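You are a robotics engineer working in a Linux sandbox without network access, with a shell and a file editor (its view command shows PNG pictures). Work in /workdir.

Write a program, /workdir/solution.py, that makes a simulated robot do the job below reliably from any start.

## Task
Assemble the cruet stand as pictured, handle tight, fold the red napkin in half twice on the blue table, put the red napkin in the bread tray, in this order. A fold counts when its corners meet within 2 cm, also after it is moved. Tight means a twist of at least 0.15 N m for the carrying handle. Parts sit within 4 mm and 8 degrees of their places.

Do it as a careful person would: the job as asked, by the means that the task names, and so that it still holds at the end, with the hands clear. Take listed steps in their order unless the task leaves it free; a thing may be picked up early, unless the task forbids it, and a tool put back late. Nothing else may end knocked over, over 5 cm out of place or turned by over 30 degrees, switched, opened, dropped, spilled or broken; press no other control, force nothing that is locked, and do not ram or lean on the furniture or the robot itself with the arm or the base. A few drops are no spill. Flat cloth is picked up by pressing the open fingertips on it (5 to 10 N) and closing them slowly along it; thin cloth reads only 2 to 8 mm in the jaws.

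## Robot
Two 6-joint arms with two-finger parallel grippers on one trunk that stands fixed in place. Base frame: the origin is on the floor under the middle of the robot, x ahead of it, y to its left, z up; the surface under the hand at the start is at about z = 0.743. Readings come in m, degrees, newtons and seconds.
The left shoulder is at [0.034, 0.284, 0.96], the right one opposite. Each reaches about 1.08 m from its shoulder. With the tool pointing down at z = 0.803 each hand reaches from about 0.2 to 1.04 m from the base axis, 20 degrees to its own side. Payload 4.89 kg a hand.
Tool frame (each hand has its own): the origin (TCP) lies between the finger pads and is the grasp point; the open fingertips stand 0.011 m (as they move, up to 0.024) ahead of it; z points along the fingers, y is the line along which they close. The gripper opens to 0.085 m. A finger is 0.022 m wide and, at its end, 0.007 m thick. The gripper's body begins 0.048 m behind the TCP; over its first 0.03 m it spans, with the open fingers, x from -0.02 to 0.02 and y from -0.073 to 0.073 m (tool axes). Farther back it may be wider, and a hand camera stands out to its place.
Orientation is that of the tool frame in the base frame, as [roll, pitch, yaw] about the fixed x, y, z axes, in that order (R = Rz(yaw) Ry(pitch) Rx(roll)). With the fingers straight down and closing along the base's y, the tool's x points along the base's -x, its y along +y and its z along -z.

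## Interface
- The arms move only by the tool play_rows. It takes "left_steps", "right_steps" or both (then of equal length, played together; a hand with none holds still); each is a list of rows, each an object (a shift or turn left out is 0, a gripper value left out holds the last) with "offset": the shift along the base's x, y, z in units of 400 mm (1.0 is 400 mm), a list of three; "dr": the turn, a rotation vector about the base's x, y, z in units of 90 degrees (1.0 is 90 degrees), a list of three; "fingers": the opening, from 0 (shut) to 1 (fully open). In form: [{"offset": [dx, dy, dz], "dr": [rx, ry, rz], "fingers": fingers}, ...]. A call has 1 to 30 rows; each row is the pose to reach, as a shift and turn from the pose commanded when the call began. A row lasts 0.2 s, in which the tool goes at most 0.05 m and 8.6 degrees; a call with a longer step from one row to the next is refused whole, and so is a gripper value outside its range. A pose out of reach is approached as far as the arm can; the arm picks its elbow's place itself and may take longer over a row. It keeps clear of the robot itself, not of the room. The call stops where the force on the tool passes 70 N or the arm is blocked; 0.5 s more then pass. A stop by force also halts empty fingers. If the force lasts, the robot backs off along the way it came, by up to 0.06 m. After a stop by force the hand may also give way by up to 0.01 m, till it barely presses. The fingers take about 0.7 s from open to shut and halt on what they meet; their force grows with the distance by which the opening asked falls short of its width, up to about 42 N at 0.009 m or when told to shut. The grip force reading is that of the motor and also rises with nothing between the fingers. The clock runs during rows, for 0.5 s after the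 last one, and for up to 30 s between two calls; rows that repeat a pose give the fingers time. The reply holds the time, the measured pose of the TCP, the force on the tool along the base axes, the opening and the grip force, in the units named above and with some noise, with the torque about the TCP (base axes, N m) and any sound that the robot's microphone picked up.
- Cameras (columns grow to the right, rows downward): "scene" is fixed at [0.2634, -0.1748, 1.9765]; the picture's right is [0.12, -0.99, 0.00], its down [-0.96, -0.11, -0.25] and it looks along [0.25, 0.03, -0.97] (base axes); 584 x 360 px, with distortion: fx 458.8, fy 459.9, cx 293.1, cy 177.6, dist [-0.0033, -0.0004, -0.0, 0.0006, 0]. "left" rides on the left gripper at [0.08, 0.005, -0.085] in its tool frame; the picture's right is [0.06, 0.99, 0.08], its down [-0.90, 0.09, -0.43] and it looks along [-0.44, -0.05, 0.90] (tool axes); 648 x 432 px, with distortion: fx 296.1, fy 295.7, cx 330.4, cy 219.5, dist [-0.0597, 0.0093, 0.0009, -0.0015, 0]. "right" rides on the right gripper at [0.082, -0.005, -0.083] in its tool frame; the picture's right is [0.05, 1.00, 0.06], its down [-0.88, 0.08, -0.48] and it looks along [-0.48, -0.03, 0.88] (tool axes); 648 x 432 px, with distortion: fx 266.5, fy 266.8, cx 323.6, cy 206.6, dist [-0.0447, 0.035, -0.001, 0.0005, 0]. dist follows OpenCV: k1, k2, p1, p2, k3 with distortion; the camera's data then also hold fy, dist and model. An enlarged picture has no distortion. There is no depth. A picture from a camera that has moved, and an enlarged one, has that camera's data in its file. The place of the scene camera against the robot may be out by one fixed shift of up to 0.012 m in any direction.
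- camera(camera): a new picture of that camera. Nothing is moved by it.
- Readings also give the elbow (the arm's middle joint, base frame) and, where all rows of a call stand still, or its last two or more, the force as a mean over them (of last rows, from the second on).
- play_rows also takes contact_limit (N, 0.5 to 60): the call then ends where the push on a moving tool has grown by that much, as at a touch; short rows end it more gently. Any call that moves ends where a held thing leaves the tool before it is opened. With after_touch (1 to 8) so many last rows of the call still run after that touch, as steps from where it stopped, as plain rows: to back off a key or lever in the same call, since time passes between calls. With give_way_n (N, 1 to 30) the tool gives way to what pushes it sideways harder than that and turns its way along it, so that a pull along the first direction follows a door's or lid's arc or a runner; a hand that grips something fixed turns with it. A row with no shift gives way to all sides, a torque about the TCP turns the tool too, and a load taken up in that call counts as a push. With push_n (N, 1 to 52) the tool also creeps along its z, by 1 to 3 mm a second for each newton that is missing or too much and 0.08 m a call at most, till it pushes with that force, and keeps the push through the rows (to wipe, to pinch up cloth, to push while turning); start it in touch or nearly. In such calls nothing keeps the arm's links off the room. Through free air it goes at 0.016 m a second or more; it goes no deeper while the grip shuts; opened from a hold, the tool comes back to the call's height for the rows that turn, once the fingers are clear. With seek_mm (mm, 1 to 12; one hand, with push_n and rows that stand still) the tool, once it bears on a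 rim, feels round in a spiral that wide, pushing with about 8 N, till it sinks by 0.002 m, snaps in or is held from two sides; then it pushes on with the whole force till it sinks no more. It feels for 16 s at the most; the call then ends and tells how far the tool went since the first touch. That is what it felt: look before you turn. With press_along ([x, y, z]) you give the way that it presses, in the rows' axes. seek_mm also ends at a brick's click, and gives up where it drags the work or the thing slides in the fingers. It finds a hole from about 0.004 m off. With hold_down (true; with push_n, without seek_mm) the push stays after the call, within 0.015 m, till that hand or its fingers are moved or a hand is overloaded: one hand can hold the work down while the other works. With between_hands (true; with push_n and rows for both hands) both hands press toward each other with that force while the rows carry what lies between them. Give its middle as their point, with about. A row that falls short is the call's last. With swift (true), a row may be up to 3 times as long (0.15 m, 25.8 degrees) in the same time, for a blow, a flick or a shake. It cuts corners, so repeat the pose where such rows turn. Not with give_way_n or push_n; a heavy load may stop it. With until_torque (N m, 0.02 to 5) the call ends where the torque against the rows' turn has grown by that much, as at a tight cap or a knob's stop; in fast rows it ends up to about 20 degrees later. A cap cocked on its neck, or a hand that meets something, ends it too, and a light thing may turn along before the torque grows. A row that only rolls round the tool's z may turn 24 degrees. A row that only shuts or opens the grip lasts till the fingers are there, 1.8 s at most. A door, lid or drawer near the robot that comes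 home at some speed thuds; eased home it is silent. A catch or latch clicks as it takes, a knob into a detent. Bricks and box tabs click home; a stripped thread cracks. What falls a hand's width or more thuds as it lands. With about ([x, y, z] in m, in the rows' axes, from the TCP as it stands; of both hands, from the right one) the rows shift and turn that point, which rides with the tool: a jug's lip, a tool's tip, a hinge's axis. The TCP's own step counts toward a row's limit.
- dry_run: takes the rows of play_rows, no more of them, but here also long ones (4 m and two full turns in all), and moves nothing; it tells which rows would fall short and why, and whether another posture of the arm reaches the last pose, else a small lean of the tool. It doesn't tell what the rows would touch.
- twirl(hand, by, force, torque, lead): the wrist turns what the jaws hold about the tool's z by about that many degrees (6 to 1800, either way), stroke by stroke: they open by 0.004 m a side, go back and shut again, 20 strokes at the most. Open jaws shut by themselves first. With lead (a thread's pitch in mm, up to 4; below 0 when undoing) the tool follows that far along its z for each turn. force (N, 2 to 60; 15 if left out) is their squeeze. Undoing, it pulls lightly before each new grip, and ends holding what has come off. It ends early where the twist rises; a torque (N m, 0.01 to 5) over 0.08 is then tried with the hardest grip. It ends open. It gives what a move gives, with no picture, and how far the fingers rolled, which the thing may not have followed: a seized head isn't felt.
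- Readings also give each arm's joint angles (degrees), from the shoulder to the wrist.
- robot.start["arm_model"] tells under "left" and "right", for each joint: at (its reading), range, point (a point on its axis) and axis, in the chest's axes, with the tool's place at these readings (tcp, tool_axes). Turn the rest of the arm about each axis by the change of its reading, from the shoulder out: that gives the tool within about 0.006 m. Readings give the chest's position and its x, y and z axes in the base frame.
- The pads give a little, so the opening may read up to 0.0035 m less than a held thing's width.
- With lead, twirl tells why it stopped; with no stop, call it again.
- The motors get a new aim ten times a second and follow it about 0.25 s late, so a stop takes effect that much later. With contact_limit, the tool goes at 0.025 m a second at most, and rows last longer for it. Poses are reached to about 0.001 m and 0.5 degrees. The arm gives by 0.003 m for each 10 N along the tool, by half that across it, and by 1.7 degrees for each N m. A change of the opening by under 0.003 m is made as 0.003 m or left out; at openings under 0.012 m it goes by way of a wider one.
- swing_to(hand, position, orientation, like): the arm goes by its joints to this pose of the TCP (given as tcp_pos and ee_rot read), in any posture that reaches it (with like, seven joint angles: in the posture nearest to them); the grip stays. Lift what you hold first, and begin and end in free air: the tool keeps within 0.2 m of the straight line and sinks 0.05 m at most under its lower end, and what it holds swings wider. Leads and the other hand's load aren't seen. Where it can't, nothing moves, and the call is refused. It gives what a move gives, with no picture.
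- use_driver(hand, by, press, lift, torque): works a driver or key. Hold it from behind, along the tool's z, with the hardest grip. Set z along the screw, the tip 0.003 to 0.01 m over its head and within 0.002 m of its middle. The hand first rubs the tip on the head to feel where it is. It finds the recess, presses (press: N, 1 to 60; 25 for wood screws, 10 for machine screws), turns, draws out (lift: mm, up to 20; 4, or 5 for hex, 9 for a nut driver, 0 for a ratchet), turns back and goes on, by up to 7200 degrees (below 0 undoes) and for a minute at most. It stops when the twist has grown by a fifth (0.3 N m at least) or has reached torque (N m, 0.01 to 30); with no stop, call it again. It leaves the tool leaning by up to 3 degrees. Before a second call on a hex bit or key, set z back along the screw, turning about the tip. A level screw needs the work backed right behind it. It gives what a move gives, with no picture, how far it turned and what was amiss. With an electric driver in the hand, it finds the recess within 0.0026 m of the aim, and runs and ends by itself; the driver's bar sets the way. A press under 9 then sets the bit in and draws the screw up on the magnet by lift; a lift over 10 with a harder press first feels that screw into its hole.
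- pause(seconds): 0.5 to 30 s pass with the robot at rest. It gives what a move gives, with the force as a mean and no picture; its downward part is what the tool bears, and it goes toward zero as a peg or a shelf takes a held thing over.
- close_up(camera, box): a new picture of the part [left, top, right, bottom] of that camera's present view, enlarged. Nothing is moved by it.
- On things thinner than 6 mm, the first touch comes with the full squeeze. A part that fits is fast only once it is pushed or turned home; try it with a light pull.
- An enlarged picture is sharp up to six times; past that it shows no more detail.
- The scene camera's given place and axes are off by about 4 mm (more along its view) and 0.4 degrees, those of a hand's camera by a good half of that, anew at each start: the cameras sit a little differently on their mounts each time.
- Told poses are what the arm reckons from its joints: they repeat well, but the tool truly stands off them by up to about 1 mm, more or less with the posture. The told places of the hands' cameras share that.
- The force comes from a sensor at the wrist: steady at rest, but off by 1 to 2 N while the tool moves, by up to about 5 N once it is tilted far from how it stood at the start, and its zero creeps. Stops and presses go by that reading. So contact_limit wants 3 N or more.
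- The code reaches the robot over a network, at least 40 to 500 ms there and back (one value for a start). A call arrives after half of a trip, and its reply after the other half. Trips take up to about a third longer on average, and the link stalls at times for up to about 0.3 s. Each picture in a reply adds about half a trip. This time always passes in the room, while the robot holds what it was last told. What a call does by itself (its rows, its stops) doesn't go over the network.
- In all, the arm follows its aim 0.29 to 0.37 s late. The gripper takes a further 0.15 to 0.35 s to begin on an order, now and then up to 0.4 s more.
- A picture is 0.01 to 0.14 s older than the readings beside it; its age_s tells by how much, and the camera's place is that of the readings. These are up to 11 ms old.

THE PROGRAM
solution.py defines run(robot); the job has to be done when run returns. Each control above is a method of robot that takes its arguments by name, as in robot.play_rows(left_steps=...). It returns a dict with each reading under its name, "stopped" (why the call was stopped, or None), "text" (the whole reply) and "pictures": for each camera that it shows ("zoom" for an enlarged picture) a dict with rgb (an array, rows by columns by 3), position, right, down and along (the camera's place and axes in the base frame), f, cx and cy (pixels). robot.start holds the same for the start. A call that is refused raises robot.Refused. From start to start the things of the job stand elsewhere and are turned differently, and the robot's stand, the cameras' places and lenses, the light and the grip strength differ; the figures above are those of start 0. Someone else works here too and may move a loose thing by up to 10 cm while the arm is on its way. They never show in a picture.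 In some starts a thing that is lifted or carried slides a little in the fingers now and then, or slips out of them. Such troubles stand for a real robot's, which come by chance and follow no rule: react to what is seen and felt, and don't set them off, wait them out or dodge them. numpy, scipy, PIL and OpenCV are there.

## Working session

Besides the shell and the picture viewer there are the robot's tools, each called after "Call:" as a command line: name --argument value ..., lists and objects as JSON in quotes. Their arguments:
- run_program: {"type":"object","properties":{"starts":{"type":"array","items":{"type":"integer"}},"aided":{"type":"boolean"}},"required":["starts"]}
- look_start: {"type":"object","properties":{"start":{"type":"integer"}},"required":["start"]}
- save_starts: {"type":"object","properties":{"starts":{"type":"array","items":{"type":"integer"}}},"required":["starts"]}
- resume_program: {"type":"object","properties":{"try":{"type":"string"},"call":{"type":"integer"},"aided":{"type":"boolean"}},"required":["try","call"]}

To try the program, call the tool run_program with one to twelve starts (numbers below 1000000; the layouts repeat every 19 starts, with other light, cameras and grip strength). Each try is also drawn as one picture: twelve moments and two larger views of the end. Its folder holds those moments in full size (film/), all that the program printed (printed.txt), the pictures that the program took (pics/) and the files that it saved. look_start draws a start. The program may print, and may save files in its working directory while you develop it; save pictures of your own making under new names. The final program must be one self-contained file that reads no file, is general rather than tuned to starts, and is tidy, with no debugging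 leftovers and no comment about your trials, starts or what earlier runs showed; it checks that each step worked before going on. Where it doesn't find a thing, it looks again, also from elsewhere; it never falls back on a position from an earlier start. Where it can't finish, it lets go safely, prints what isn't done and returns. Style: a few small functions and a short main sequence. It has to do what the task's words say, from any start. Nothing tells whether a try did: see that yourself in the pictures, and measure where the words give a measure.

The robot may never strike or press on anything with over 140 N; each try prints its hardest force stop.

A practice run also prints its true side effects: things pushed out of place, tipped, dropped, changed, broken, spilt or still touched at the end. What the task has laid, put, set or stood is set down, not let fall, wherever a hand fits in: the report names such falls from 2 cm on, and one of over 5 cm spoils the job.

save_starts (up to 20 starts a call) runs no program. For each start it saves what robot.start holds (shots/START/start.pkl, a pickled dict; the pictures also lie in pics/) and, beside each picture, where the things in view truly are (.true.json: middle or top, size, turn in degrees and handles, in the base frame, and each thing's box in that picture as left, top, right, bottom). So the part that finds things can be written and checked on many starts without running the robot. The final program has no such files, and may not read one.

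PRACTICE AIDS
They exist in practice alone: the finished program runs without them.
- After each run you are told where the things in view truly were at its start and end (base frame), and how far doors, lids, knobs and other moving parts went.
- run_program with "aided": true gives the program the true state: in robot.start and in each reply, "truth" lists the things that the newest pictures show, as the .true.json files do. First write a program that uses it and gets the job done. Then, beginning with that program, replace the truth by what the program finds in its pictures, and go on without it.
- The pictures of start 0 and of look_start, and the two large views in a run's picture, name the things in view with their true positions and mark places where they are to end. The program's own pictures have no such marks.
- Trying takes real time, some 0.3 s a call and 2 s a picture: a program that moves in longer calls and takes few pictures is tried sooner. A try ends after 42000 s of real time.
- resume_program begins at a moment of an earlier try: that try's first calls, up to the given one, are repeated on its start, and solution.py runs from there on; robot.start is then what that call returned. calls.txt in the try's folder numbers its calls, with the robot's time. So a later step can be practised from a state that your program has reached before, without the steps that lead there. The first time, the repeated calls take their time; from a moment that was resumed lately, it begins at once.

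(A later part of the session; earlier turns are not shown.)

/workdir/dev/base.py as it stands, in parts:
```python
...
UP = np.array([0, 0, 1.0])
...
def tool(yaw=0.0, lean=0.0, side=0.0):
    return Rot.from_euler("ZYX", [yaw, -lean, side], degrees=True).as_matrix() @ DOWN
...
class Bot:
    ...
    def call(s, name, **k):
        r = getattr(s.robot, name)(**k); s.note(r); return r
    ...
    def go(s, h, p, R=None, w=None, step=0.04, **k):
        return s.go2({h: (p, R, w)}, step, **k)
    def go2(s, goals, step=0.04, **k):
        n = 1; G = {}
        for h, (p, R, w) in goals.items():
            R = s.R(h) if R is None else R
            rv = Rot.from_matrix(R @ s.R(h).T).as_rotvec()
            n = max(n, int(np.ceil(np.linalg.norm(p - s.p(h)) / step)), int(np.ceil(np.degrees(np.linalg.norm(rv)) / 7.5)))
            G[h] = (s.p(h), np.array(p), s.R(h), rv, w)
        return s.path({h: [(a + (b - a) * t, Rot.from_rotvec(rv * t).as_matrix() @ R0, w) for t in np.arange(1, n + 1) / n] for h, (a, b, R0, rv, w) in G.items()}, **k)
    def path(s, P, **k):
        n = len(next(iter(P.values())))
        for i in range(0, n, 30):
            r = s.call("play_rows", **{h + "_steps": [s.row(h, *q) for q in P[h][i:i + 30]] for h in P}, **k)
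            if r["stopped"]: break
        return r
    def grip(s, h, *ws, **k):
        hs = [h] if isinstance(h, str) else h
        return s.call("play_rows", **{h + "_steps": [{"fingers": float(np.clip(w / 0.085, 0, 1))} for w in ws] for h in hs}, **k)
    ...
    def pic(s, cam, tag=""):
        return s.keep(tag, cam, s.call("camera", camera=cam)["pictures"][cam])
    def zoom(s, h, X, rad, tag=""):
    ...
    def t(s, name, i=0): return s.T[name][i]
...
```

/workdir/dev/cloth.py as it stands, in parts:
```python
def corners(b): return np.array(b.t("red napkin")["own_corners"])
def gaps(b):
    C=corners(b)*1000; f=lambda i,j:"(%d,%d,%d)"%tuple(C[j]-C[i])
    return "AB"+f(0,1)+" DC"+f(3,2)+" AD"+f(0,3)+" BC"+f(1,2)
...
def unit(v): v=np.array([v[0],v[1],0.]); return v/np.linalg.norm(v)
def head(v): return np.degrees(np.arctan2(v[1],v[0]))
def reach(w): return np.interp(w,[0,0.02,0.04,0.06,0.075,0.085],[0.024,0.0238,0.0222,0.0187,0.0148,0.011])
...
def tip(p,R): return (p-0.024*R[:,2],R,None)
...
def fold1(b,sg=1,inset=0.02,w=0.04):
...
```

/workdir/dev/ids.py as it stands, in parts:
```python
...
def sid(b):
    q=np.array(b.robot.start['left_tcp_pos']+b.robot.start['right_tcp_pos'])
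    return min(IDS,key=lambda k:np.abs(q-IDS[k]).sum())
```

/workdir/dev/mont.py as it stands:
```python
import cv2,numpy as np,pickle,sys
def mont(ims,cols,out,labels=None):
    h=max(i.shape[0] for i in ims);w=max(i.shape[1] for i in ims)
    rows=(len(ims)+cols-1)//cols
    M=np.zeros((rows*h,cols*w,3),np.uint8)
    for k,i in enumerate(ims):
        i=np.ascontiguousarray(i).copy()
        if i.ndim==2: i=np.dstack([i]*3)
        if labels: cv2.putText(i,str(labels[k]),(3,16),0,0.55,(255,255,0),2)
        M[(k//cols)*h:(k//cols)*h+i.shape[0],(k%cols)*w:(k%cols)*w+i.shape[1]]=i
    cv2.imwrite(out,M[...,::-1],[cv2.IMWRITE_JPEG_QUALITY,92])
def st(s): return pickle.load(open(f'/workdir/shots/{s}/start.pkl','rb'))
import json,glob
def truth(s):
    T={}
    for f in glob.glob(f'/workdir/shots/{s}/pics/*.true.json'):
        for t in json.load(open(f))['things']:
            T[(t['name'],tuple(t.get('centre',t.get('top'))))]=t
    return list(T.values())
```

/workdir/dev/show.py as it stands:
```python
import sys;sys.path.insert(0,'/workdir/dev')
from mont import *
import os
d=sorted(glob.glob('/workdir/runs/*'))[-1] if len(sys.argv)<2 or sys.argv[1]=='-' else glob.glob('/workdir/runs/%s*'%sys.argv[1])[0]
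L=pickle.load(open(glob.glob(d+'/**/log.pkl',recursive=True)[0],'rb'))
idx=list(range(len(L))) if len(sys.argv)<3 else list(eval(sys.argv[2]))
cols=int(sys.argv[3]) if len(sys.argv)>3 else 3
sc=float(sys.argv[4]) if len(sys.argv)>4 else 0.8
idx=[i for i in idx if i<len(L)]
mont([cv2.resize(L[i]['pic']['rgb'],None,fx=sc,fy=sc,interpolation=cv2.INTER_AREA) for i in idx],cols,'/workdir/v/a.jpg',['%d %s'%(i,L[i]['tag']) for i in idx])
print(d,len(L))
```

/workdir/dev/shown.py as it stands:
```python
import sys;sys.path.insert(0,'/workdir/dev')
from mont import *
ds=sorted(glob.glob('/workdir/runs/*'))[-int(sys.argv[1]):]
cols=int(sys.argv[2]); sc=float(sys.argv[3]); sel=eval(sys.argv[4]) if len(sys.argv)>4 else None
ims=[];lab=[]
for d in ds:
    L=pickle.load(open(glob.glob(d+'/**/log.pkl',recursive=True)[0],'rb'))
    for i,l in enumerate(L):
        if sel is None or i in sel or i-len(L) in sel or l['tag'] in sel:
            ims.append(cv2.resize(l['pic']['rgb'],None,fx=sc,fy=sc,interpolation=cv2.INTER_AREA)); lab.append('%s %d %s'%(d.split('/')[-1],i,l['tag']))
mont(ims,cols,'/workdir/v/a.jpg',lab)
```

View /workdir/v/a.jpg

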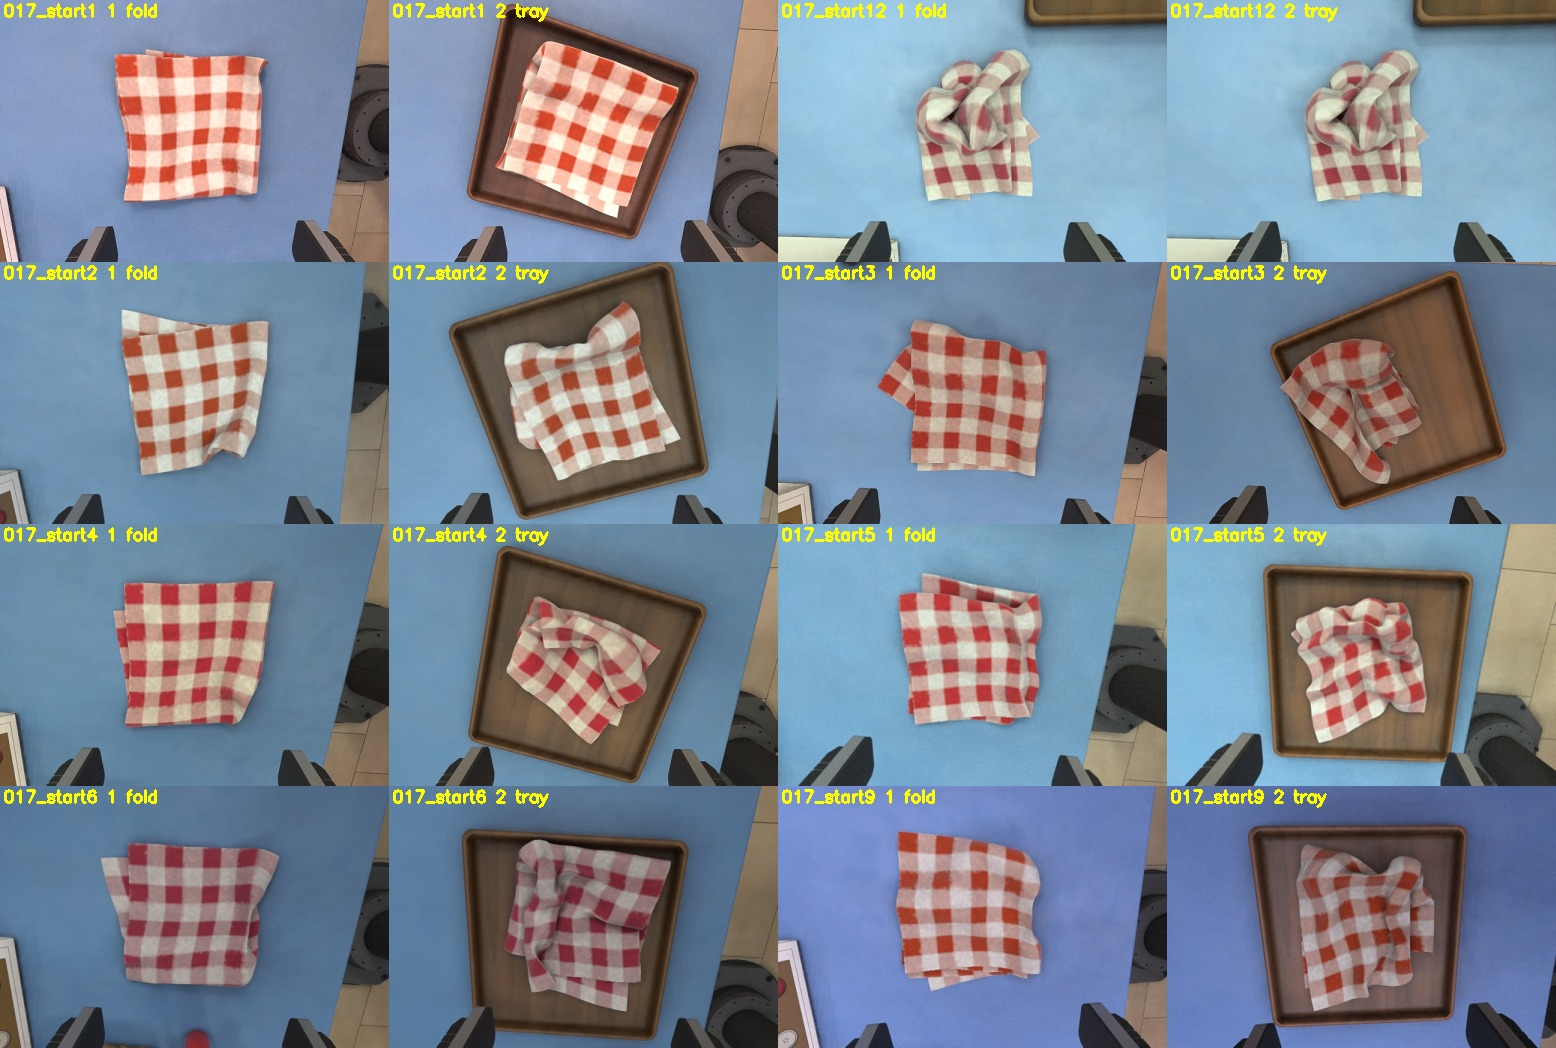

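```bash
cd /workdir; head -12 runs/017_start2/calls.txt; cat > dev/c2.py <<'E'
def frame(b):
    z0=b.t("blue table")["top"][2]; C=corners(b); C[:,2]=z0
    A,B,Cc,D=C
    u=unit(Cc+D-A-B); return z0,C.mean(0),u,np.cross(UP,u)
def mx(b):
    C=corners(b); return round(1000*np.linalg.norm(C[:,None]-C,axis=2).max())
def jaw(h,out,tilt=0,lean=0):
    """closing along out, camera to the hand's own side, outer finger lower by tilt"""
    x=np.cross(UP,out); x=x if (x[1]>0)==(h=="left") else -x
    return Rot.from_rotvec(np.radians(tilt)*np.cross(UP,out)).as_matrix()@tool(head(-x),lean)
def stroke(b,O,ws,w0,push,lead=1):
    sh=[w0]*lead+list(ws); ws=list(ws)+[ws[-1]]*lead
    b.call("play_rows",**{h+"_steps":[{"offset":list(O[h]*(max(s,0.004)-max(w0,0.004))/2/0.4),"fingers":x/0.085} for x,s in zip(ws,sh)] for h in O},push_n=push)
def cpinch(b,K,O,d,z0,tilt=0,push=6,lean=0,m=0.012):
    w=d+m; R={h:jaw(h,O[h],tilt,lean) for h in K}
    for hz in (0.04,0.008+0.011*np.sin(np.radians(lean))):
        b.go2({h:(np.r_[(K[h]+(w/2-d)*O[h])[:2],z0+hz]-reach(w)*R[h][:,2],R[h],w) for h in K})
    stroke(b,O,[w]*6+list(np.arange(w-0.004,0.011,-0.004))+[0,0],w,push)
    return R
def iron(b,P,O,z0,w=0.07,push=4,lean=0,tilt=0):
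    R={h:jaw(h,O[h],tilt,lean) for h in P}
    b.go2({h:(np.r_[P[h][:2],z0+0.04]-0.024*R[h][:,2],R[h],0) for h in P}); b.grip(list(P),0.002)
    b.go2({h:(np.r_[P[h][:2],z0+0.01]-0.024*R[h][:,2],R[h],None) for h in P})
    stroke(b,O,[0.002]*6+list(np.arange(0.008,w,0.005)),0.002,push)
    b.go2({h:(b.p(h)+[0,0,0.05],None,None) for h in P})
E
cat > dev/e6.py <<'E'
def main(b):
    b.call("pause",seconds=0.5); b.pic("scene"); b.log.pop()
    z0,c,u,v=frame(b); h="right"
    b.go2({"left":(c-0.13*u+0.12*v+[0,0,0.10],tool(-90,35),0.085),h:(c-0.16*u-0.07*v+[0,0,0.04],tool(0),0.05)})
    b.grip(h,*[0.05]*12,push_n=6); print("bare",b.p(h)[2]-z0,b.r[h+"_contact_force"])
    b.grip(h,0.04,0.03,0.02,0,0,0,0,0,push_n=6); print("bare shut",b.p(h)[2]-z0,b.r[h+"_contact_force"])
    b.go(h,b.p(h)+[0,0,0.04])
    out=unit(-u-v); F=np.array([out,np.cross(UP,out),UP])
    for d,tilt in ((0.035,0),(0.035,3),(0.028,2),(0.045,1.5)):
        K=corners(b)[:2].mean(0); K[2]=z0
        rel=lambda o:np.round((corners(b)[:2]-o)@F.T*1000).astype(int).tolist()
        print("d",d,"tilt",tilt,"before",rel(K))
        cpinch(b,{h:K},{h:out},d,z0,tilt); print(" z",round(b.p(h)[2]-z0,4),"w",b.w(h),rel(b.p(h)-[0,0,0.024]))
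        p=b.p(h); b.go(h,p+[0,0,0.03]-0.02*out,step=0.015); print(" up",b.w(h),rel(b.p(h)-[0,0,0.024]),b.r["stopped"])
        b.zoom(h,b.p(h)-[0,0,0.02],0.04,"held")
        b.go(h,p+[0,0,0.003],step=0.015); stroke(b,{h:out},[0,0,0,0.015,0.025,0.035,0.045,0.055],0,4); b.go(h,b.p(h)+[0,0,0.04]); print(" let",rel(K))
        b.zoom(h,K-0.02*out,0.05,"let")
        iron(b,{h:K-(d+0.012)*out},{h:out},z0); print(" ironed",rel(K),gaps(b))
        b.zoom(h,K-0.02*out,0.05,"ironed")
E
cat dev/base.py dev/ids.py dev/cloth.py dev/c2.py dev/e6.py > solution.py
```

```text
1 2.4 s play_rows
2 2.5 s camera
3 4.6 s play_rows
4 5.8 s play_rows
5 15.0 s play_rows
6 17.8 s play_rows
7 21.4 s play_rows
8 23.0 s play_rows
9 24.8 s play_rows
10 28.0 s play_rows
11 29.4 s play_rows
12 39.0 s play_rows
```

Call:
resume_program --try "runs/017_start2" --call 9 --aided true

```text
start 2: the program ran to its end; ended at 144 s after 67 calls; force stops 0; side effects: none; picture: runs/018_start2/film.png
truly, at the start (base frame, m): cruet stand middle [0.687, 0.37, 0.769], turned -83.0 degrees; oil cruet middle [0.705, 0.52, 0.798], turned 128.0 degrees; vinegar cruet middle [0.489, 0.51, 0.798], turned 34.0 degrees; salt pot middle [0.565, 0.426, 0.776], turned -132.0 degrees; paprika pot middle [0.548, 0.283, 0.776], turned 109.0 degrees; cork stopper middle [0.488, 0.265, 0.761], turned 48.0 degrees; cork stopper middle [0.562, 0.523, 0.761], turned 104.0 degrees; carrying handle middle [0.631, 0.531, 0.814], turned -127.0 degrees; red napkin middle [0.599, 0.043, 0.75], its own corners [[0.414, 0.189, 0.75], [0.454, -0.131, 0.75], [0.775, -0.097, 0.75], [0.735, 0.223, 0.75]], 100% lying open; blue table top [0.686, 0.08, 0.749], turned -87.0 degrees; bread tray inside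 top [0.628, -0.26, 0.754], turned -73.0 degrees; bread tray middle [0.628, -0.26, 0.762], turned -73.0 degrees
truly, at the end (base frame, m): cruet stand middle [0.687, 0.37, 0.769], turned -83.0 degrees; oil cruet middle [0.705, 0.52, 0.798], turned 128.0 degrees; vinegar cruet middle [0.489, 0.51, 0.798], turned 34.0 degrees; salt pot middle [0.565, 0.426, 0.776], turned -132.0 degrees; paprika pot middle [0.548, 0.283, 0.776], turned 109.0 degrees; cork stopper middle [0.488, 0.265, 0.761], turned 48.0 degrees; cork stopper middle [0.562, 0.523, 0.761], turned 104.0 degrees; carrying handle middle [0.631, 0.531, 0.814], turned -127.0 degrees; red napkin middle [0.465, -0.036, 0.741], its own corners [[0.387, -0.144, 0.698], [0.383, -0.105, 0.728], [0.629, -0.064, 0.75], [0.626, -0.051, 0.75]], 43% lying open; blue table top [0.686, 0.08, 0.749], turned -87.0 degrees; bread tray inside top [0.628, -0.26, 0.754], turned -73.0 degrees; bread tray middle [0.628, -0.26, 0.762], turned -73.0 degrees
bare 0.021100000000000008 [-1.7, -0.8, 8.3]
bare shut 0.0242 [-1.0, -0.4, 6.0]
d 0.035 tilt 0 before [[1, -4, 1], [-1, 4, 2]]
 z 0.026 w 0.002 [[0, -3, -1], [1, 4, -1]]
 up 0.002 [[0, -2, 0], [0, 4, 0]] None
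 let [[-14, -2, 4], [-18, 7, 1]]
 ironed [[40, -2, 4], [39, 5, 1]] AB(6,-4,-3) DC(7,-5,1) AD(311,52,-3) BC(312,51,1)
d 0.035 tilt 3 before [[0, -4, 4], [0, 4, 1]]
 z 0.0256 w 0.002 [[0, -2, 13], [0, 2, 5]]
 up 0.002 [[0, -2, 14], [0, 2, 5]] None
 let [[-13, -3, 5], [-14, 1, 1]]
 ironed [[41, -3, 4], [44, 3, 1]] AB(2,-6,-3) DC(6,-6,1) AD(305,67,-3) BC(309,67,1)
d 0.028 tilt 2 before [[-2, -3, 4], [2, 3, 1]]
 z 0.0257 w 0.0032 [[0, 0, 10], [0, 1, 2]]
 up 0.0032 [[0, 0, 10], [0, 1, 2]] None
 let [[-14, -3, 3], [-11, -3, 1]]
 ironed [[29, 4, -20], [27, 11, -22]] AB(7,-3,-2) DC(5,-9,0) AD(288,82,21) BC(286,76,23)
d 0.045 tilt 1.5 before [[1, -4, -20], [-1, 4, -22]]
 z 0.0263 w 0.002 [[29, -14, 5], [25, -6, 0]]
 up 0.002 [[55, -12, -38], [7, -7, -25]] None
 let [[-1, -17, -12], [-50, -13, 3]]
 ironed [[14, 26, -51], [-14, -2, -21]] AB(-4,39,30) DC(3,-13,0) AD(239,93,52) BC(246,41,22)
```

```bash
cd /workdir; python dev/show.py - "range(12)" 6 0.6
```

```text
/workdir/runs/018_start2 13
```

View /workdir/v/a.jpg

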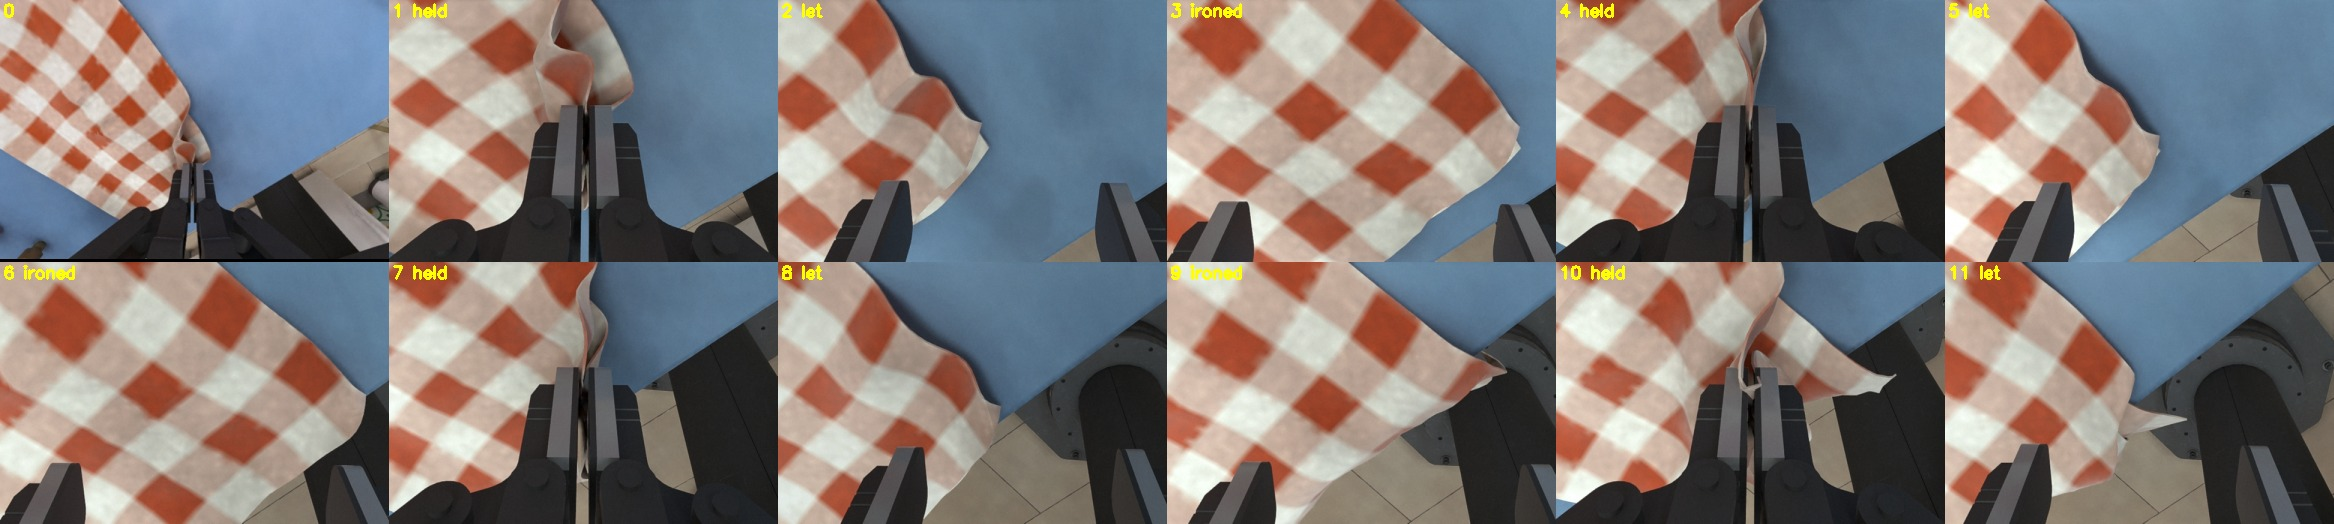

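```bash
cd /workdir; cat > dev/e7.py <<'E'
def Rz(a): return Rot.from_euler("z",a,degrees=True).as_matrix()
def st4(b,tag,K=None,out=None):
    C=corners(b); K=C[2:].mean(0) if K is None else K
    F=np.array([out,np.cross(UP,out),UP])
    print(tag,b.r["t"],str(np.round((C-K)@F.T*1000).astype(int).tolist()).replace(" ",""),"max",mx(b),b.w("left"),b.w("right"),(b.r["stopped"] or "")[:90])
def look(b,tag):
    z0=b.t("blue table")["top"][2]
    b.go2({"left":(np.array([0.5,0.35,z0+0.3]),tool(0),None),"right":(np.array(b.t("red napkin")["centre"])+[0,0.03,0.2],tool(90,-10),0.085)})
    b.zoom("right",b.t("red napkin")["centre"],0.15,tag); print(tag,"MAX",mx(b),b.t("red napkin")["lies_open"])
def f2(b,d,rel,s1):
    z0,c,u,v=frame(b); C=corners(b); C[:,2]=z0; H=("left","right"); sg={"left":1,"right":-1}
    ends=lambda k:{"right":k,"left":k+0.157*v+0.008*u}
    K=ends(C[:2].mean(0)); O={h:unit(-u+sg[h]*v) for h in H}; O2={h:unit(u+sg[h]*v) for h in H}
    b.go2({h:(K[h]+0.08*sg[h]*v+[0,0,0.2],jaw(h,O[h],0,10),0.047) for h in H})
    R=cpinch(b,K,O,d,z0,0,6,10); print("pinch",b.w("left"),b.w("right"),b.r["stopped"],np.round(1000*(corners(b)[:2]-b.p("right")-0.024*b.R("right")[:,2])).tolist())
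    G={h:K[h]-d*O[h] for h in H}
    pose=lambda h,p,t,tl=0:tip(p,Rot.from_rotvec(np.radians(tl)*v).as_matrix()@Rz(sg[h]*90*t)@R[h])
    top={h:G[h]+s1*u+[0,0,0.125] for h in H}
    b.path({h:[pose(h,G[h]+(top[h]-G[h])*t,t/2) for t in np.linspace(0,1,13)[1:]] for h in H})
    k=corners(b)[2:].mean(0); k[2]=z0; print("far end moved",np.round(1000*(k-C[2:].mean(0))),b.r["stopped"])
    K2=ends(k); E={h:K2[h]-d*O2[h]+[0,0,0.012] for h in H}
    b.path({h:[pose(h,top[h]+(E[h]-top[h])*t,0.5+t/2,(20 if rel=="lean" else 0)*t) for t in np.linspace(0,1,15)[1:]] for h in H})
    o=O2["right"]; st4(b,"laid",k,o)
    b.path({h:[(b.p(h)+O2[h]*x,b.R(h),0.025) for x in (0,0,0.006,0.012,0.012)] for h in H}); 
    if rel=="skim":
        b.path({h:[(b.p(h)+O2[h]*x-[0,0,0.003],b.R(h),None) for x in np.arange(0.005,0.046,0.005)] for h in H})
    b.go2({h:(b.p(h)+[0,0,0.05],None,None) for h in H}); st4(b,"let",k,o)
    b.zoom("right",k-0.03*o,0.07,"let")
    if rel!="skim":
        b.go2({h:(b.p(h)+0.07*sg[h]*v+[0,0,0.05],None,None) for h in H})
        for h in H:
            p=b.p(h); iron(b,{h:K2[h]-(d+0.012)*O2[h]},{h:O2[h]},z0,0.06,5,0,-2); b.go(h,p)
        st4(b,"iron",k,o)
    return o
def carry(b,o,d,mode,tilt):
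    z0=b.t("blue table")["top"][2]; K=corners(b).mean(0); K[2]=z0; h="right"
    b.go(h,np.array([K[0]+0.05,K[1]-0.3,z0+0.3]),tool(0)); b.pic("right"); b.log.pop()
    R=cpinch(b,{h:K},{h:o},d,z0,tilt,6,0,0.02)[h]; st4(b,"t pinch",b.p(h)-[0,0,0.024],o)
    t=b.t("bread tray"); c=np.r_[t["centre"][:2],z0]
    a=t["yaw"]+45; e=Rz(a)[:,0]; R2=Rz(a-head(o))@R; G=K-d*o
    if mode=="hang":
        b.path({h:[tip(G+t*(-0.07*o+[0,0,0.23]),R) for t in np.linspace(0,1,13)[1:]]}); b.zoom("scene",b.t("red napkin")["centre"],0.14,"up")
        b.go(h,tip(c-0.10*e+[0,0,0.24],R2)[0],R2,step=0.025)
        b.path({h:[tip(c+s*e+[0,0,z],R2) for s,z in zip(np.interp(np.arange(22),[0,4,12,21],[-0.10,-0.09,0.0,0.075]),np.interp(np.arange(22),[0,4,12,21],[0.23,0.19,0.125,0.018]))]})
    else:
        z=0.11; b.path({h:[tip(G+t*(-0.02*o+[0,0,z]),R) for t in np.linspace(0,1,8)[1:]]})
        b.go(h,tip(c-0.06*e+[0,0,z+0.02],R2)[0],R2,step=0.015); b.zoom("scene",b.t("red napkin")["centre"],0.14,"up")
        b.go(h,tip(c+0.04*e+[0,0,0.08],R2)[0],R2,step=0.015)
        b.go(h,tip(c+0.075*e+[0,0,0.018],R2)[0],R2,step=0.012)
    st4(b,"t laid",b.p(h)-[0,0,0.024],e)
    b.grip(h,0.03); b.go(h,b.p(h)+[0,0,0.1]); st4(b,"t done",c+0.075*e,e)
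V={2:(0.035,"plain",0.04,0.04,"hang",1),5:(0.035,"skim",0.04,0.04,"low",1),9:(0.03,"lean",0.04,0.04,"hang",2),6:(0.03,"skim",0.11,0.045,"hang",0),
   12:(0.035,"lean",0.11,0.035,"low",2),4:(0.04,"plain",0.07,0.045,"low",1)}
def cs(b,tag):
    if "done" in tag or b.r["stopped"]: print(tag,gaps(b),b.r["stopped"])
def main(b):
    a=V[sid(b)]; print(a)
    fold1(b,1); o=f2(b,*a[:3]); look(b,"fold"); carry(b,o,*a[3:]); look(b,"tray")
E
cat dev/base.py dev/ids.py dev/cloth.py dev/c2.py dev/e7.py > solution.py; python -c "import solution"
```

```text
(no output)
```

Call:
run_program --starts '[2,5,9,6,12,4]' --aided true

```text
start 2: the program ran to its end; ended at 106 s after 46 calls; force stops 0; side effects: none; picture: runs/019_start2/film.png
truly, at the start (base frame, m): cruet stand middle [0.687, 0.37, 0.769], turned -83.0 degrees; oil cruet middle [0.705, 0.52, 0.798], turned 128.0 degrees; vinegar cruet middle [0.489, 0.51, 0.798], turned 34.0 degrees; salt pot middle [0.565, 0.426, 0.776], turned -132.0 degrees; paprika pot middle [0.548, 0.283, 0.776], turned 109.0 degrees; cork stopper middle [0.488, 0.265, 0.761], turned 48.0 degrees; cork stopper middle [0.562, 0.523, 0.761], turned 104.0 degrees; carrying handle middle [0.631, 0.531, 0.814], turned -127.0 degrees; red napkin middle [0.599, 0.043, 0.75], its own corners [[0.414, 0.189, 0.75], [0.454, -0.131, 0.75], [0.775, -0.097, 0.75], [0.735, 0.223, 0.75]], 100% lying open; blue table top [0.686, 0.08, 0.749], turned -87.0 degrees; bread tray inside top [0.628, -0.26, 0.754], turned -73.0 degrees; bread tray middle [0.628, -0.26, 0.762], turned -73.0 degrees
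truly, at the end (base frame, m): cruet stand middle [0.687, 0.37, 0.769], turned -83.0 degrees; oil cruet middle [0.705, 0.52, 0.798], turned 128.0 degrees; vinegar cruet middle [0.489, 0.51, 0.798], turned 34.0 degrees; salt pot middle [0.565, 0.426, 0.776], turned -132.0 degrees; paprika pot middle [0.548, 0.283, 0.776], turned 109.0 degrees; cork stopper middle [0.488, 0.265, 0.761], turned 48.0 degrees; cork stopper middle [0.562, 0.523, 0.761], turned 104.0 degrees; carrying handle middle [0.631, 0.531, 0.814], turned -127.0 degrees; red napkin middle [0.642, -0.258, 0.765], its own corners [[0.492, -0.202, 0.778], [0.724, -0.283, 0.757], [0.73, -0.31, 0.755], [0.689, -0.276, 0.755]], 30% lying open; blue table top [0.686, 0.08, 0.749], turned -87.0 degrees; bread tray inside top [0.628, -0.26, 0.754], turned -73.0 degrees; bread tray middle [0.628, -0.26, 0.762], turned -73.0 degrees; cruet leaflet middle [0.873, 0.37, 0.881], turned -87.0 degrees
(0.035, 'plain', 0.04, 0.04, 'hang', 1)
lean 0.10875945892032962
f1 done AB(7,-4,1) DC(8,-4,1) AD(321,33,0) BC(322,33,0) None
pinch 0.002 0.0015 None [[-23.0, -23.0, -3.0], [5.0, -4.0, 2.0]]
far end moved [-36.  -7.   0.] None
laid 43.3 [[-139,-51,12],[-34,-6,15],[9,-5,1],[-3,5,1]] max 156 0.002 0.0015 
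let 46.9 [[-140,-56,13],[-22,10,13],[9,-3,1],[-3,7,1]] max 159 0.0248 0.0248 
iron 71.4 [[-126,-47,16],[-10,25,14],[8,5,1],[-6,13,1]] max 145 0.058 0.058 
fold MAX 145 0.25
t pinch 88.5 [[-50,-50,14],[3,12,16],[20,-3,-1],[26,9,0]] max 97 0.058 0.0035 
t laid 101.5 [[-223,-13,11],[18,20,8],[28,-5,-12],[-13,15,-12]] max 252 0.058 0.0035 
t done 104.5 [[-222,-13,29],[21,25,8],[39,4,6],[-14,15,6]] max 262 0.058 0.0295 
tray MAX 262 0.3

start 5: the program ran to its end; ended at 86 s after 35 calls; force stops 0; side effects: none; picture: runs/019_start5/film.png
truly, at the start (base frame, m): cruet stand middle [0.75, 0.205, 0.767], turned -96.0 degrees; oil cruet middle [0.78, 0.426, 0.794], turned -137.0 degrees; vinegar cruet middle [0.63, 0.343, 0.794], turned 48.0 degrees; salt pot middle [0.553, 0.254, 0.774], turned -87.0 degrees; paprika pot middle [0.619, 0.266, 0.774], turned 90.0 degrees; cork stopper middle [0.628, 0.167, 0.76], turned 133.0 degrees; cork stopper middle [0.554, 0.151, 0.76], turned 64.0 degrees; carrying handle middle [0.73, 0.335, 0.808], turned -51.0 degrees; red napkin middle [0.632, -0.091, 0.75], its own corners [[0.447, 0.056, 0.75], [0.486, -0.265, 0.75], [0.808, -0.232, 0.75], [0.768, 0.089, 0.75]], 100% lying open; blue table top [0.746, -0.065, 0.749], turned -89.0 degrees; bread tray inside top [0.589, -0.397, 0.754], turned -87.0 degrees; bread tray middle [0.589, -0.397, 0.762], turned -87.0 degrees; red tape gun middle [0.617, 0.566, 0.778], turned 42.0 degrees
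truly, at the end (base frame, m): cruet stand middle [0.75, 0.205, 0.767], turned -96.0 degrees; oil cruet middle [0.78, 0.426, 0.794], turned -137.0 degrees; vinegar cruet middle [0.63, 0.343, 0.794], turned 48.0 degrees; salt pot middle [0.553, 0.254, 0.774], turned -87.0 degrees; paprika pot middle [0.619, 0.266, 0.774], turned 90.0 degrees; cork stopper middle [0.628, 0.167, 0.76], turned 133.0 degrees; cork stopper middle [0.554, 0.151, 0.76], turned 64.0 degrees; carrying handle middle [0.73, 0.335, 0.808], turned -51.0 degrees; red napkin middle [0.615, -0.368, 0.767], its own corners [[0.493, -0.315, 0.755], [0.674, -0.449, 0.786], [0.655, -0.475, 0.755], [0.666, -0.246, 0.75]], 29% lying open; blue table top [0.746, -0.065, 0.749], turned -89.0 degrees; bread tray inside top [0.589, -0.397, 0.754], turned -87.0 degrees; bread tray middle [0.589, -0.397, 0.762], turned -87.0 degrees; red tape gun middle [0.617, 0.566, 0.778], turned 42.0 degrees
(0.035, 'skim', 0.04, 0.04, 'low', 1)
lean 0
f1 done AB(6,-1,1) DC(7,-4,1) AD(320,34,0) BC(321,31,0) None
pinch 0.002 0.0016 None [[-17.0, -19.0, -1.0], [3.0, -3.0, -2.0]]
far end moved [-32.  -8.   0.] None
laid 44.1 [[-161,-37,4],[-35,-5,11],[7,-2,1],[-1,4,1]] max 171 0.002 0.0016 
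let 51.0 [[-139,-3,18],[-65,18,3],[6,25,2],[-2,28,1]] max 149 0.025 0.0246 
fold MAX 149 0.24
t pinch 68.4 [[-54,-16,25],[-1,21,21],[42,-6,-1],[52,5,-2]] max 111 0.025 0.002 
t laid 80.8 [[-202,-3,-13],[-1,20,21],[17,-20,-13],[-120,164,-18]] max 229 0.025 0.002 
t done 83.8 [[-201,-3,6],[23,18,37],[26,-14,6],[-119,164,1]] max 229 0.025 0.03 
tray MAX 229 0.29

start 9: the program ran to its end; ended at 108 s after 46 calls; force stops 0; side effects: none; picture: runs/019_start9/film.png
truly, at the start (base frame, m): cruet stand middle [0.83, 0.075, 0.75], turned -95.0 degrees; oil cruet middle [0.664, 0.243, 0.777], turned -141.0 degrees; vinegar cruet middle [0.879, 0.33, 0.777], turned 54.0 degrees; salt pot middle [0.653, 0.345, 0.757], turned 57.0 degrees; paprika pot middle [0.633, 0.146, 0.757], turned 168.0 degrees; cork stopper middle [0.581, 0.061, 0.743], turned 173.0 degrees; cork stopper middle [0.627, 0.057, 0.743], turned -141.0 degrees; carrying handle middle [0.785, 0.281, 0.791], turned -88.0 degrees; red napkin middle [0.743, -0.179, 0.732], its own corners [[0.583, -0.005, 0.733], [0.571, -0.328, 0.733], [0.894, -0.346, 0.733], [0.906, -0.023, 0.733]], 100% lying open; blue table top [0.825, -0.15, 0.732], turned -93.0 degrees; bread tray inside top [0.755, -0.467, 0.737], turned -94.0 degrees; red tape gun middle [0.779, 0.474, 0.761], turned -4.0 degrees; bread tray middle [0.755, -0.467, 0.745], turned -94.0 degrees
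truly, at the end (base frame, m): cruet stand middle [0.83, 0.075, 0.75], turned -95.0 degrees; oil cruet middle [0.664, 0.243, 0.777], turned -141.0 degrees; vinegar cruet middle [0.879, 0.33, 0.777], turned 54.0 degrees; salt pot middle [0.653, 0.345, 0.757], turned 57.0 degrees; paprika pot middle [0.633, 0.146, 0.757], turned 168.0 degrees; cork stopper middle [0.581, 0.061, 0.743], turned 173.0 degrees; cork stopper middle [0.627, 0.057, 0.743], turned -141.0 degrees; carrying handle middle [0.785, 0.281, 0.791], turned -88.0 degrees; red napkin middle [0.748, -0.399, 0.75], its own corners [[0.66, -0.335, 0.733], [0.798, -0.537, 0.761], [0.647, -0.473, 0.775], [0.75, -0.306, 0.733]], 38% lying open; blue table top [0.825, -0.15, 0.732], turned -93.0 degrees; bread tray inside top [0.755, -0.467, 0.737], turned -94.0 degrees; bread tray middle [0.755, -0.467, 0.745], turned -94.0 degrees; red tape gun middle [0.779, 0.474, 0.761], turned -4.0 degrees
(0.03, 'lean', 0.04, 0.04, 'hang', 2)
lean 2.285564526607314
f1 done AB(6,-5,0) DC(6,-8,1) AD(323,-18,0) BC(323,-21,1) None
pinch 0.002 0.0016 None [[-17.0, -13.0, 0.0], [4.0, -5.0, -2.0]]
far end moved [-41.  -4.   0.] None
laid 44.0 [[-213,-61,16],[-62,-33,35],[3,-3,1],[-3,3,1]] max 225 0.002 0.0016 
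let 48.9 [[-215,-61,11],[-64,-34,19],[3,-3,1],[-3,3,1]] max 226 0.0248 0.0244 
iron 73.0 [[-215,-61,7],[-66,-33,19],[2,-4,1],[-5,1,1]] max 224 0.0436 0.0576 
fold MAX 224 0.28
t pinch 90.1 [[-133,-25,2],[0,-9,19],[56,-3,-1],[50,7,-2]] max 190 0.0436 0.004 
t laid 101.8 [[-240,15,-17],[1,-9,18],[-143,-85,24],[-201,102,-18]] max 244 0.0436 0.004 
t done 105.0 [[-237,15,1],[6,-13,29],[-141,-85,43],[-200,102,1]] max 246 0.0436 0.03 
tray MAX 246 0.38

start 6: the program ran to its end; ended at 92 s after 34 calls; force stops 0; side effects: none; picture: runs/019_start6/film.png
truly, at the start (base frame, m): cruet stand middle [0.804, 0.177, 0.757], turned -101.0 degrees; oil cruet middle [0.594, 0.325, 0.786], turned 68.0 degrees; vinegar cruet middle [0.605, 0.151, 0.786], turned 27.0 degrees; salt pot middle [0.866, 0.299, 0.764], turned -173.0 degrees; paprika pot middle [0.656, 0.062, 0.765], turned 173.0 degrees; cork stopper middle [0.801, 0.314, 0.749], turned 66.0 degrees; cork stopper middle [0.757, 0.373, 0.749], turned 101.0 degrees; carrying handle middle [0.695, 0.27, 0.802], turned -63.0 degrees; red napkin middle [0.723, -0.109, 0.738], its own corners [[0.561, 0.062, 0.738], [0.553, -0.26, 0.738], [0.876, -0.273, 0.738], [0.882, 0.05, 0.738]], 100% lying open; blue table top [0.807, -0.11, 0.738], turned -90.0 degrees; bread tray inside top [0.665, -0.453, 0.743], turned -70.0 degrees; bread tray middle [0.665, -0.453, 0.75], turned -70.0 degrees
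truly, at the end (base frame, m): cruet stand middle [0.804, 0.177, 0.757], turned -101.0 degrees; oil cruet middle [0.594, 0.325, 0.786], turned 68.0 degrees; vinegar cruet middle [0.605, 0.151, 0.786], turned 27.0 degrees; salt pot middle [0.866, 0.299, 0.764], turned -173.0 degrees; paprika pot middle [0.656, 0.061, 0.764], turned 173.0 degrees; cork stopper middle [0.801, 0.314, 0.749], turned 66.0 degrees; cork stopper middle [0.757, 0.373, 0.749], turned 101.0 degrees; carrying handle middle [0.695, 0.27, 0.802], turned -63.0 degrees; red napkin middle [0.65, -0.418, 0.76], its own corners [[0.762, -0.472, 0.743], [0.753, -0.483, 0.751], [0.666, -0.432, 0.743], [0.657, -0.444, 0.744]], 29% lying open; blue table top [0.807, -0.11, 0.738], turned -90.0 degrees; bread tray inside top [0.665, -0.453, 0.743], turned -70.0 degrees; bread tray middle [0.665, -0.453, 0.75], turned -70.0 degrees; preserve jar middle [0.569, 0.651, 0.795], turned 97.0 degrees; red tape gun middle [0.66, 0.563, 0.767], turned 8.0 degrees
(0.03, 'skim', 0.11, 0.045, 'hang', 0)
lean 4.3059730725054735
f1 done AB(5,-5,1) DC(7,-6,1) AD(321,-14,-1) BC(323,-15,-1) None
pinch 0.0022 0.0011 None [[-16.0, -16.0, -3.0], [4.0, -6.0, 1.0]]
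far end moved [-13.  -1.   0.] None
laid 46.0 [[-125,-43,17],[-30,-8,13],[6,0,1],[-2,7,0]] max 138 0.0022 0.0011 
let 52.7 [[5,67,0],[1,47,14],[3,16,1],[-4,18,0]] max 50 0.0248 0.0252 
fold MAX 50 0.26
t pinch 72.1 [[-6,29,16],[1,4,9],[33,-18,-1],[31,-16,-2]] max 63 0.0248 0.0047 
t laid 86.0 [[-1,33,16],[0,5,10],[-83,19,-13],[-86,5,-12]] max 94 0.0248 0.0025 
t done 89.2 [[21,24,5],[17,10,13],[-83,19,5],[-86,5,6]] max 109 0.0248 0.0302 
tray MAX 109 0.29

start 12: the program ran to its end; ended at 105 s after 47 calls; force stops 0; side effects: none; picture: runs/019_start12/film.png
truly, at the start (base frame, m): cruet stand middle [0.822, 0.183, 0.75], turned -82.0 degrees; oil cruet middle [0.666, 0.241, 0.777], turned 90.0 degrees; vinegar cruet middle [0.671, 0.356, 0.777], turned 29.0 degrees; salt pot middle [0.693, 0.165, 0.757], turned 68.0 degrees; paprika pot middle [0.779, 0.38, 0.757], turned 81.0 degrees; cork stopper middle [0.808, 0.284, 0.743], turned 171.0 degrees; cork stopper middle [0.733, 0.335, 0.743], turned 34.0 degrees; carrying handle middle [0.913, 0.337, 0.792], turned -107.0 degrees; red napkin middle [0.73, -0.146, 0.732], its own corners [[0.556, 0.014, 0.732], [0.571, -0.309, 0.732], [0.894, -0.3, 0.732], [0.879, 0.023, 0.732]], 100% lying open; blue table top [0.836, -0.12, 0.732], turned -91.0 degrees; bread tray inside top [0.659, -0.434, 0.737], turned -91.0 degrees; bread tray middle [0.659, -0.434, 0.745], turned -91.0 degrees; red tape gun middle [0.721, 0.554, 0.761], turned 1.0 degrees
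truly, at the end (base frame, m): cruet stand middle [0.822, 0.183, 0.75], turned -82.0 degrees; oil cruet middle [0.666, 0.241, 0.777], turned 90.0 degrees; vinegar cruet middle [0.671, 0.356, 0.777], turned 29.0 degrees; salt pot middle [0.693, 0.165, 0.757], turned 68.0 degrees; paprika pot middle [0.779, 0.38, 0.757], turned 81.0 degrees; cork stopper middle [0.808, 0.284, 0.743], turned 171.0 degrees; cork stopper middle [0.733, 0.335, 0.743], turned 34.0 degrees; carrying handle middle [0.913, 0.337, 0.792], turned -107.0 degrees; red napkin middle [0.681, -0.37, 0.75], its own corners [[0.566, -0.343, 0.74], [0.745, -0.509, 0.747], [0.77, -0.357, 0.737], [0.766, -0.273, 0.734]], 34% lying open; blue table top [0.836, -0.12, 0.732], turned -91.0 degrees; bread tray inside top [0.659, -0.434, 0.737], turned -91.0 degrees; bread tray middle [0.659, -0.434, 0.745], turned -91.0 degrees; red tape gun middle [0.721, 0.554, 0.761], turned 1.0 degrees
(0.035, 'lean', 0.11, 0.035, 'low', 2)
lean 1.854464926053487
f1 done AB(5,-2,1) DC(5,-7,1) AD(323,10,-1) BC(323,5,-1) None
pinch 0.0019 0.0016 None [[-21.0, -21.0, -2.0], [5.0, -4.0, 3.0]]
far end moved [-9. -4.  0.] None
laid 40.9 [[-187,-69,38],[-49,-21,32],[3,-5,0],[-3,5,0]] max 204 0.0019 0.0016 
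let 45.4 [[-190,-68,0],[-25,-7,13],[3,-5,0],[-3,5,1]] max 204 0.0248 0.0248 
iron 70.8 [[-204,-44,0],[-17,11,11],[-6,26,1],[-10,21,0]] max 210 0.0477 0.0576 
fold MAX 210 0.28
t pinch 87.2 [[-124,-42,-2],[33,9,12],[47,15,-1],[42,10,-1]] max 180 0.0477 0.0019 
t laid 99.2 [[-206,-3,-10],[32,16,-5],[-55,134,-13],[-118,189,-16]] max 239 0.0477 0.0019 
t done 102.1 [[-205,-4,8],[39,10,15],[-53,133,5],[-116,189,2]] max 244 0.0477 0.0301 
tray MAX 244 0.34

start 4: the program ran to its end; ended at 104 s after 47 calls; force stops 0; side effects: none; picture: runs/019_start4/film.png
truly, at the start (base frame, m): cruet stand middle [0.763, 0.178, 0.757], turned -92.0 degrees; oil cruet middle [0.577, 0.238, 0.787], turned -179.0 degrees; vinegar cruet middle [0.549, 0.326, 0.787], turned 145.0 degrees; salt pot middle [0.645, 0.308, 0.765], turned -119.0 degrees; paprika pot middle [0.551, 0.104, 0.765], turned -127.0 degrees; cork stopper middle [0.656, 0.172, 0.749], turned -52.0 degrees; cork stopper middle [0.622, 0.103, 0.749], turned 15.0 degrees; carrying handle middle [0.834, 0.334, 0.804], turned -87.0 degrees; red napkin middle [0.659, -0.136, 0.737], its own corners [[0.499, 0.037, 0.737], [0.488, -0.285, 0.737], [0.811, -0.302, 0.737], [0.821, 0.021, 0.737]], 100% lying open; blue table top [0.747, -0.099, 0.737], turned -93.0 degrees; bread tray inside top [0.629, -0.435, 0.742], turned -106.0 degrees; red tape gun middle [0.704, 0.512, 0.766], turned 23.0 degrees; bread tray middle [0.629, -0.435, 0.749], turned -106.0 degrees; tumbler middle [0.587, 0.599, 0.783], turned 125.0 degrees; cruet leaflet middle [0.963, 0.17, 0.872], turned -93.0 degrees
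truly, at the end (base frame, m): cruet stand middle [0.763, 0.178, 0.757], turned -92.0 degrees; oil cruet middle [0.577, 0.238, 0.787], turned -179.0 degrees; vinegar cruet middle [0.549, 0.326, 0.787], turned 145.0 degrees; salt pot middle [0.645, 0.308, 0.765], turned -119.0 degrees; paprika pot middle [0.551, 0.104, 0.765], turned -127.0 degrees; cork stopper middle [0.656, 0.172, 0.749], turned -52.0 degrees; cork stopper middle [0.622, 0.103, 0.749], turned 15.0 degrees; carrying handle middle [0.834, 0.334, 0.804], turned -87.0 degrees; red napkin middle [0.664, -0.442, 0.753], its own corners [[0.604, -0.306, 0.761], [0.715, -0.517, 0.758], [0.656, -0.509, 0.742], [0.655, -0.482, 0.742]], 24% lying open; blue table top [0.747, -0.099, 0.737], turned -93.0 degrees; bread tray inside top [0.629, -0.435, 0.742], turned -106.0 degrees; bread tray middle [0.629, -0.435, 0.749], turned -106.0 degrees; tumbler middle [0.587, 0.599, 0.783], turned 125.0 degrees; red tape gun middle [0.704, 0.512, 0.766], turned 23.0 degrees
(0.04, 'plain', 0.07, 0.045, 'low', 1)
lean 0
f1 done AB(7,-4,2) DC(6,-6,1) AD(323,-16,0) BC(322,-18,-1) None
pinch 0.0019 0.0019 None [[-6.0, -15.0, -3.0], [3.0, -3.0, -2.0]]
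far end moved [-12.  -2.   0.] None
laid 42.3 [[-145,-52,16],[-41,-3,10],[9,0,1],[2,3,0]] max 163 0.0019 0.0019 
let 45.7 [[-146,-40,25],[-47,17,12],[7,10,1],[-1,11,0]] max 163 0.0253 0.0248 
iron 69.5 [[-141,-7,31],[-52,38,12],[4,26,1],[-4,26,0]] max 151 0.0584 0.0579 
fold MAX 151 0.24
t pinch 86.2 [[-52,-25,31],[0,22,15],[29,-6,6],[28,-3,-2]] max 90 0.0584 0.004 
t laid 97.7 [[-200,41,6],[0,22,16],[-1,-11,-13],[-18,-2,-13]] max 206 0.0584 0.004 
t done 100.5 [[-200,41,24],[38,35,21],[3,-12,5],[-21,0,5]] max 238 0.0584 0.0301 
tray MAX 238 0.24
```

```bash
cd /workdir; python dev/shown.py 6 6 0.45 "['let','fold','tray']"
```

```text
(no output)
```

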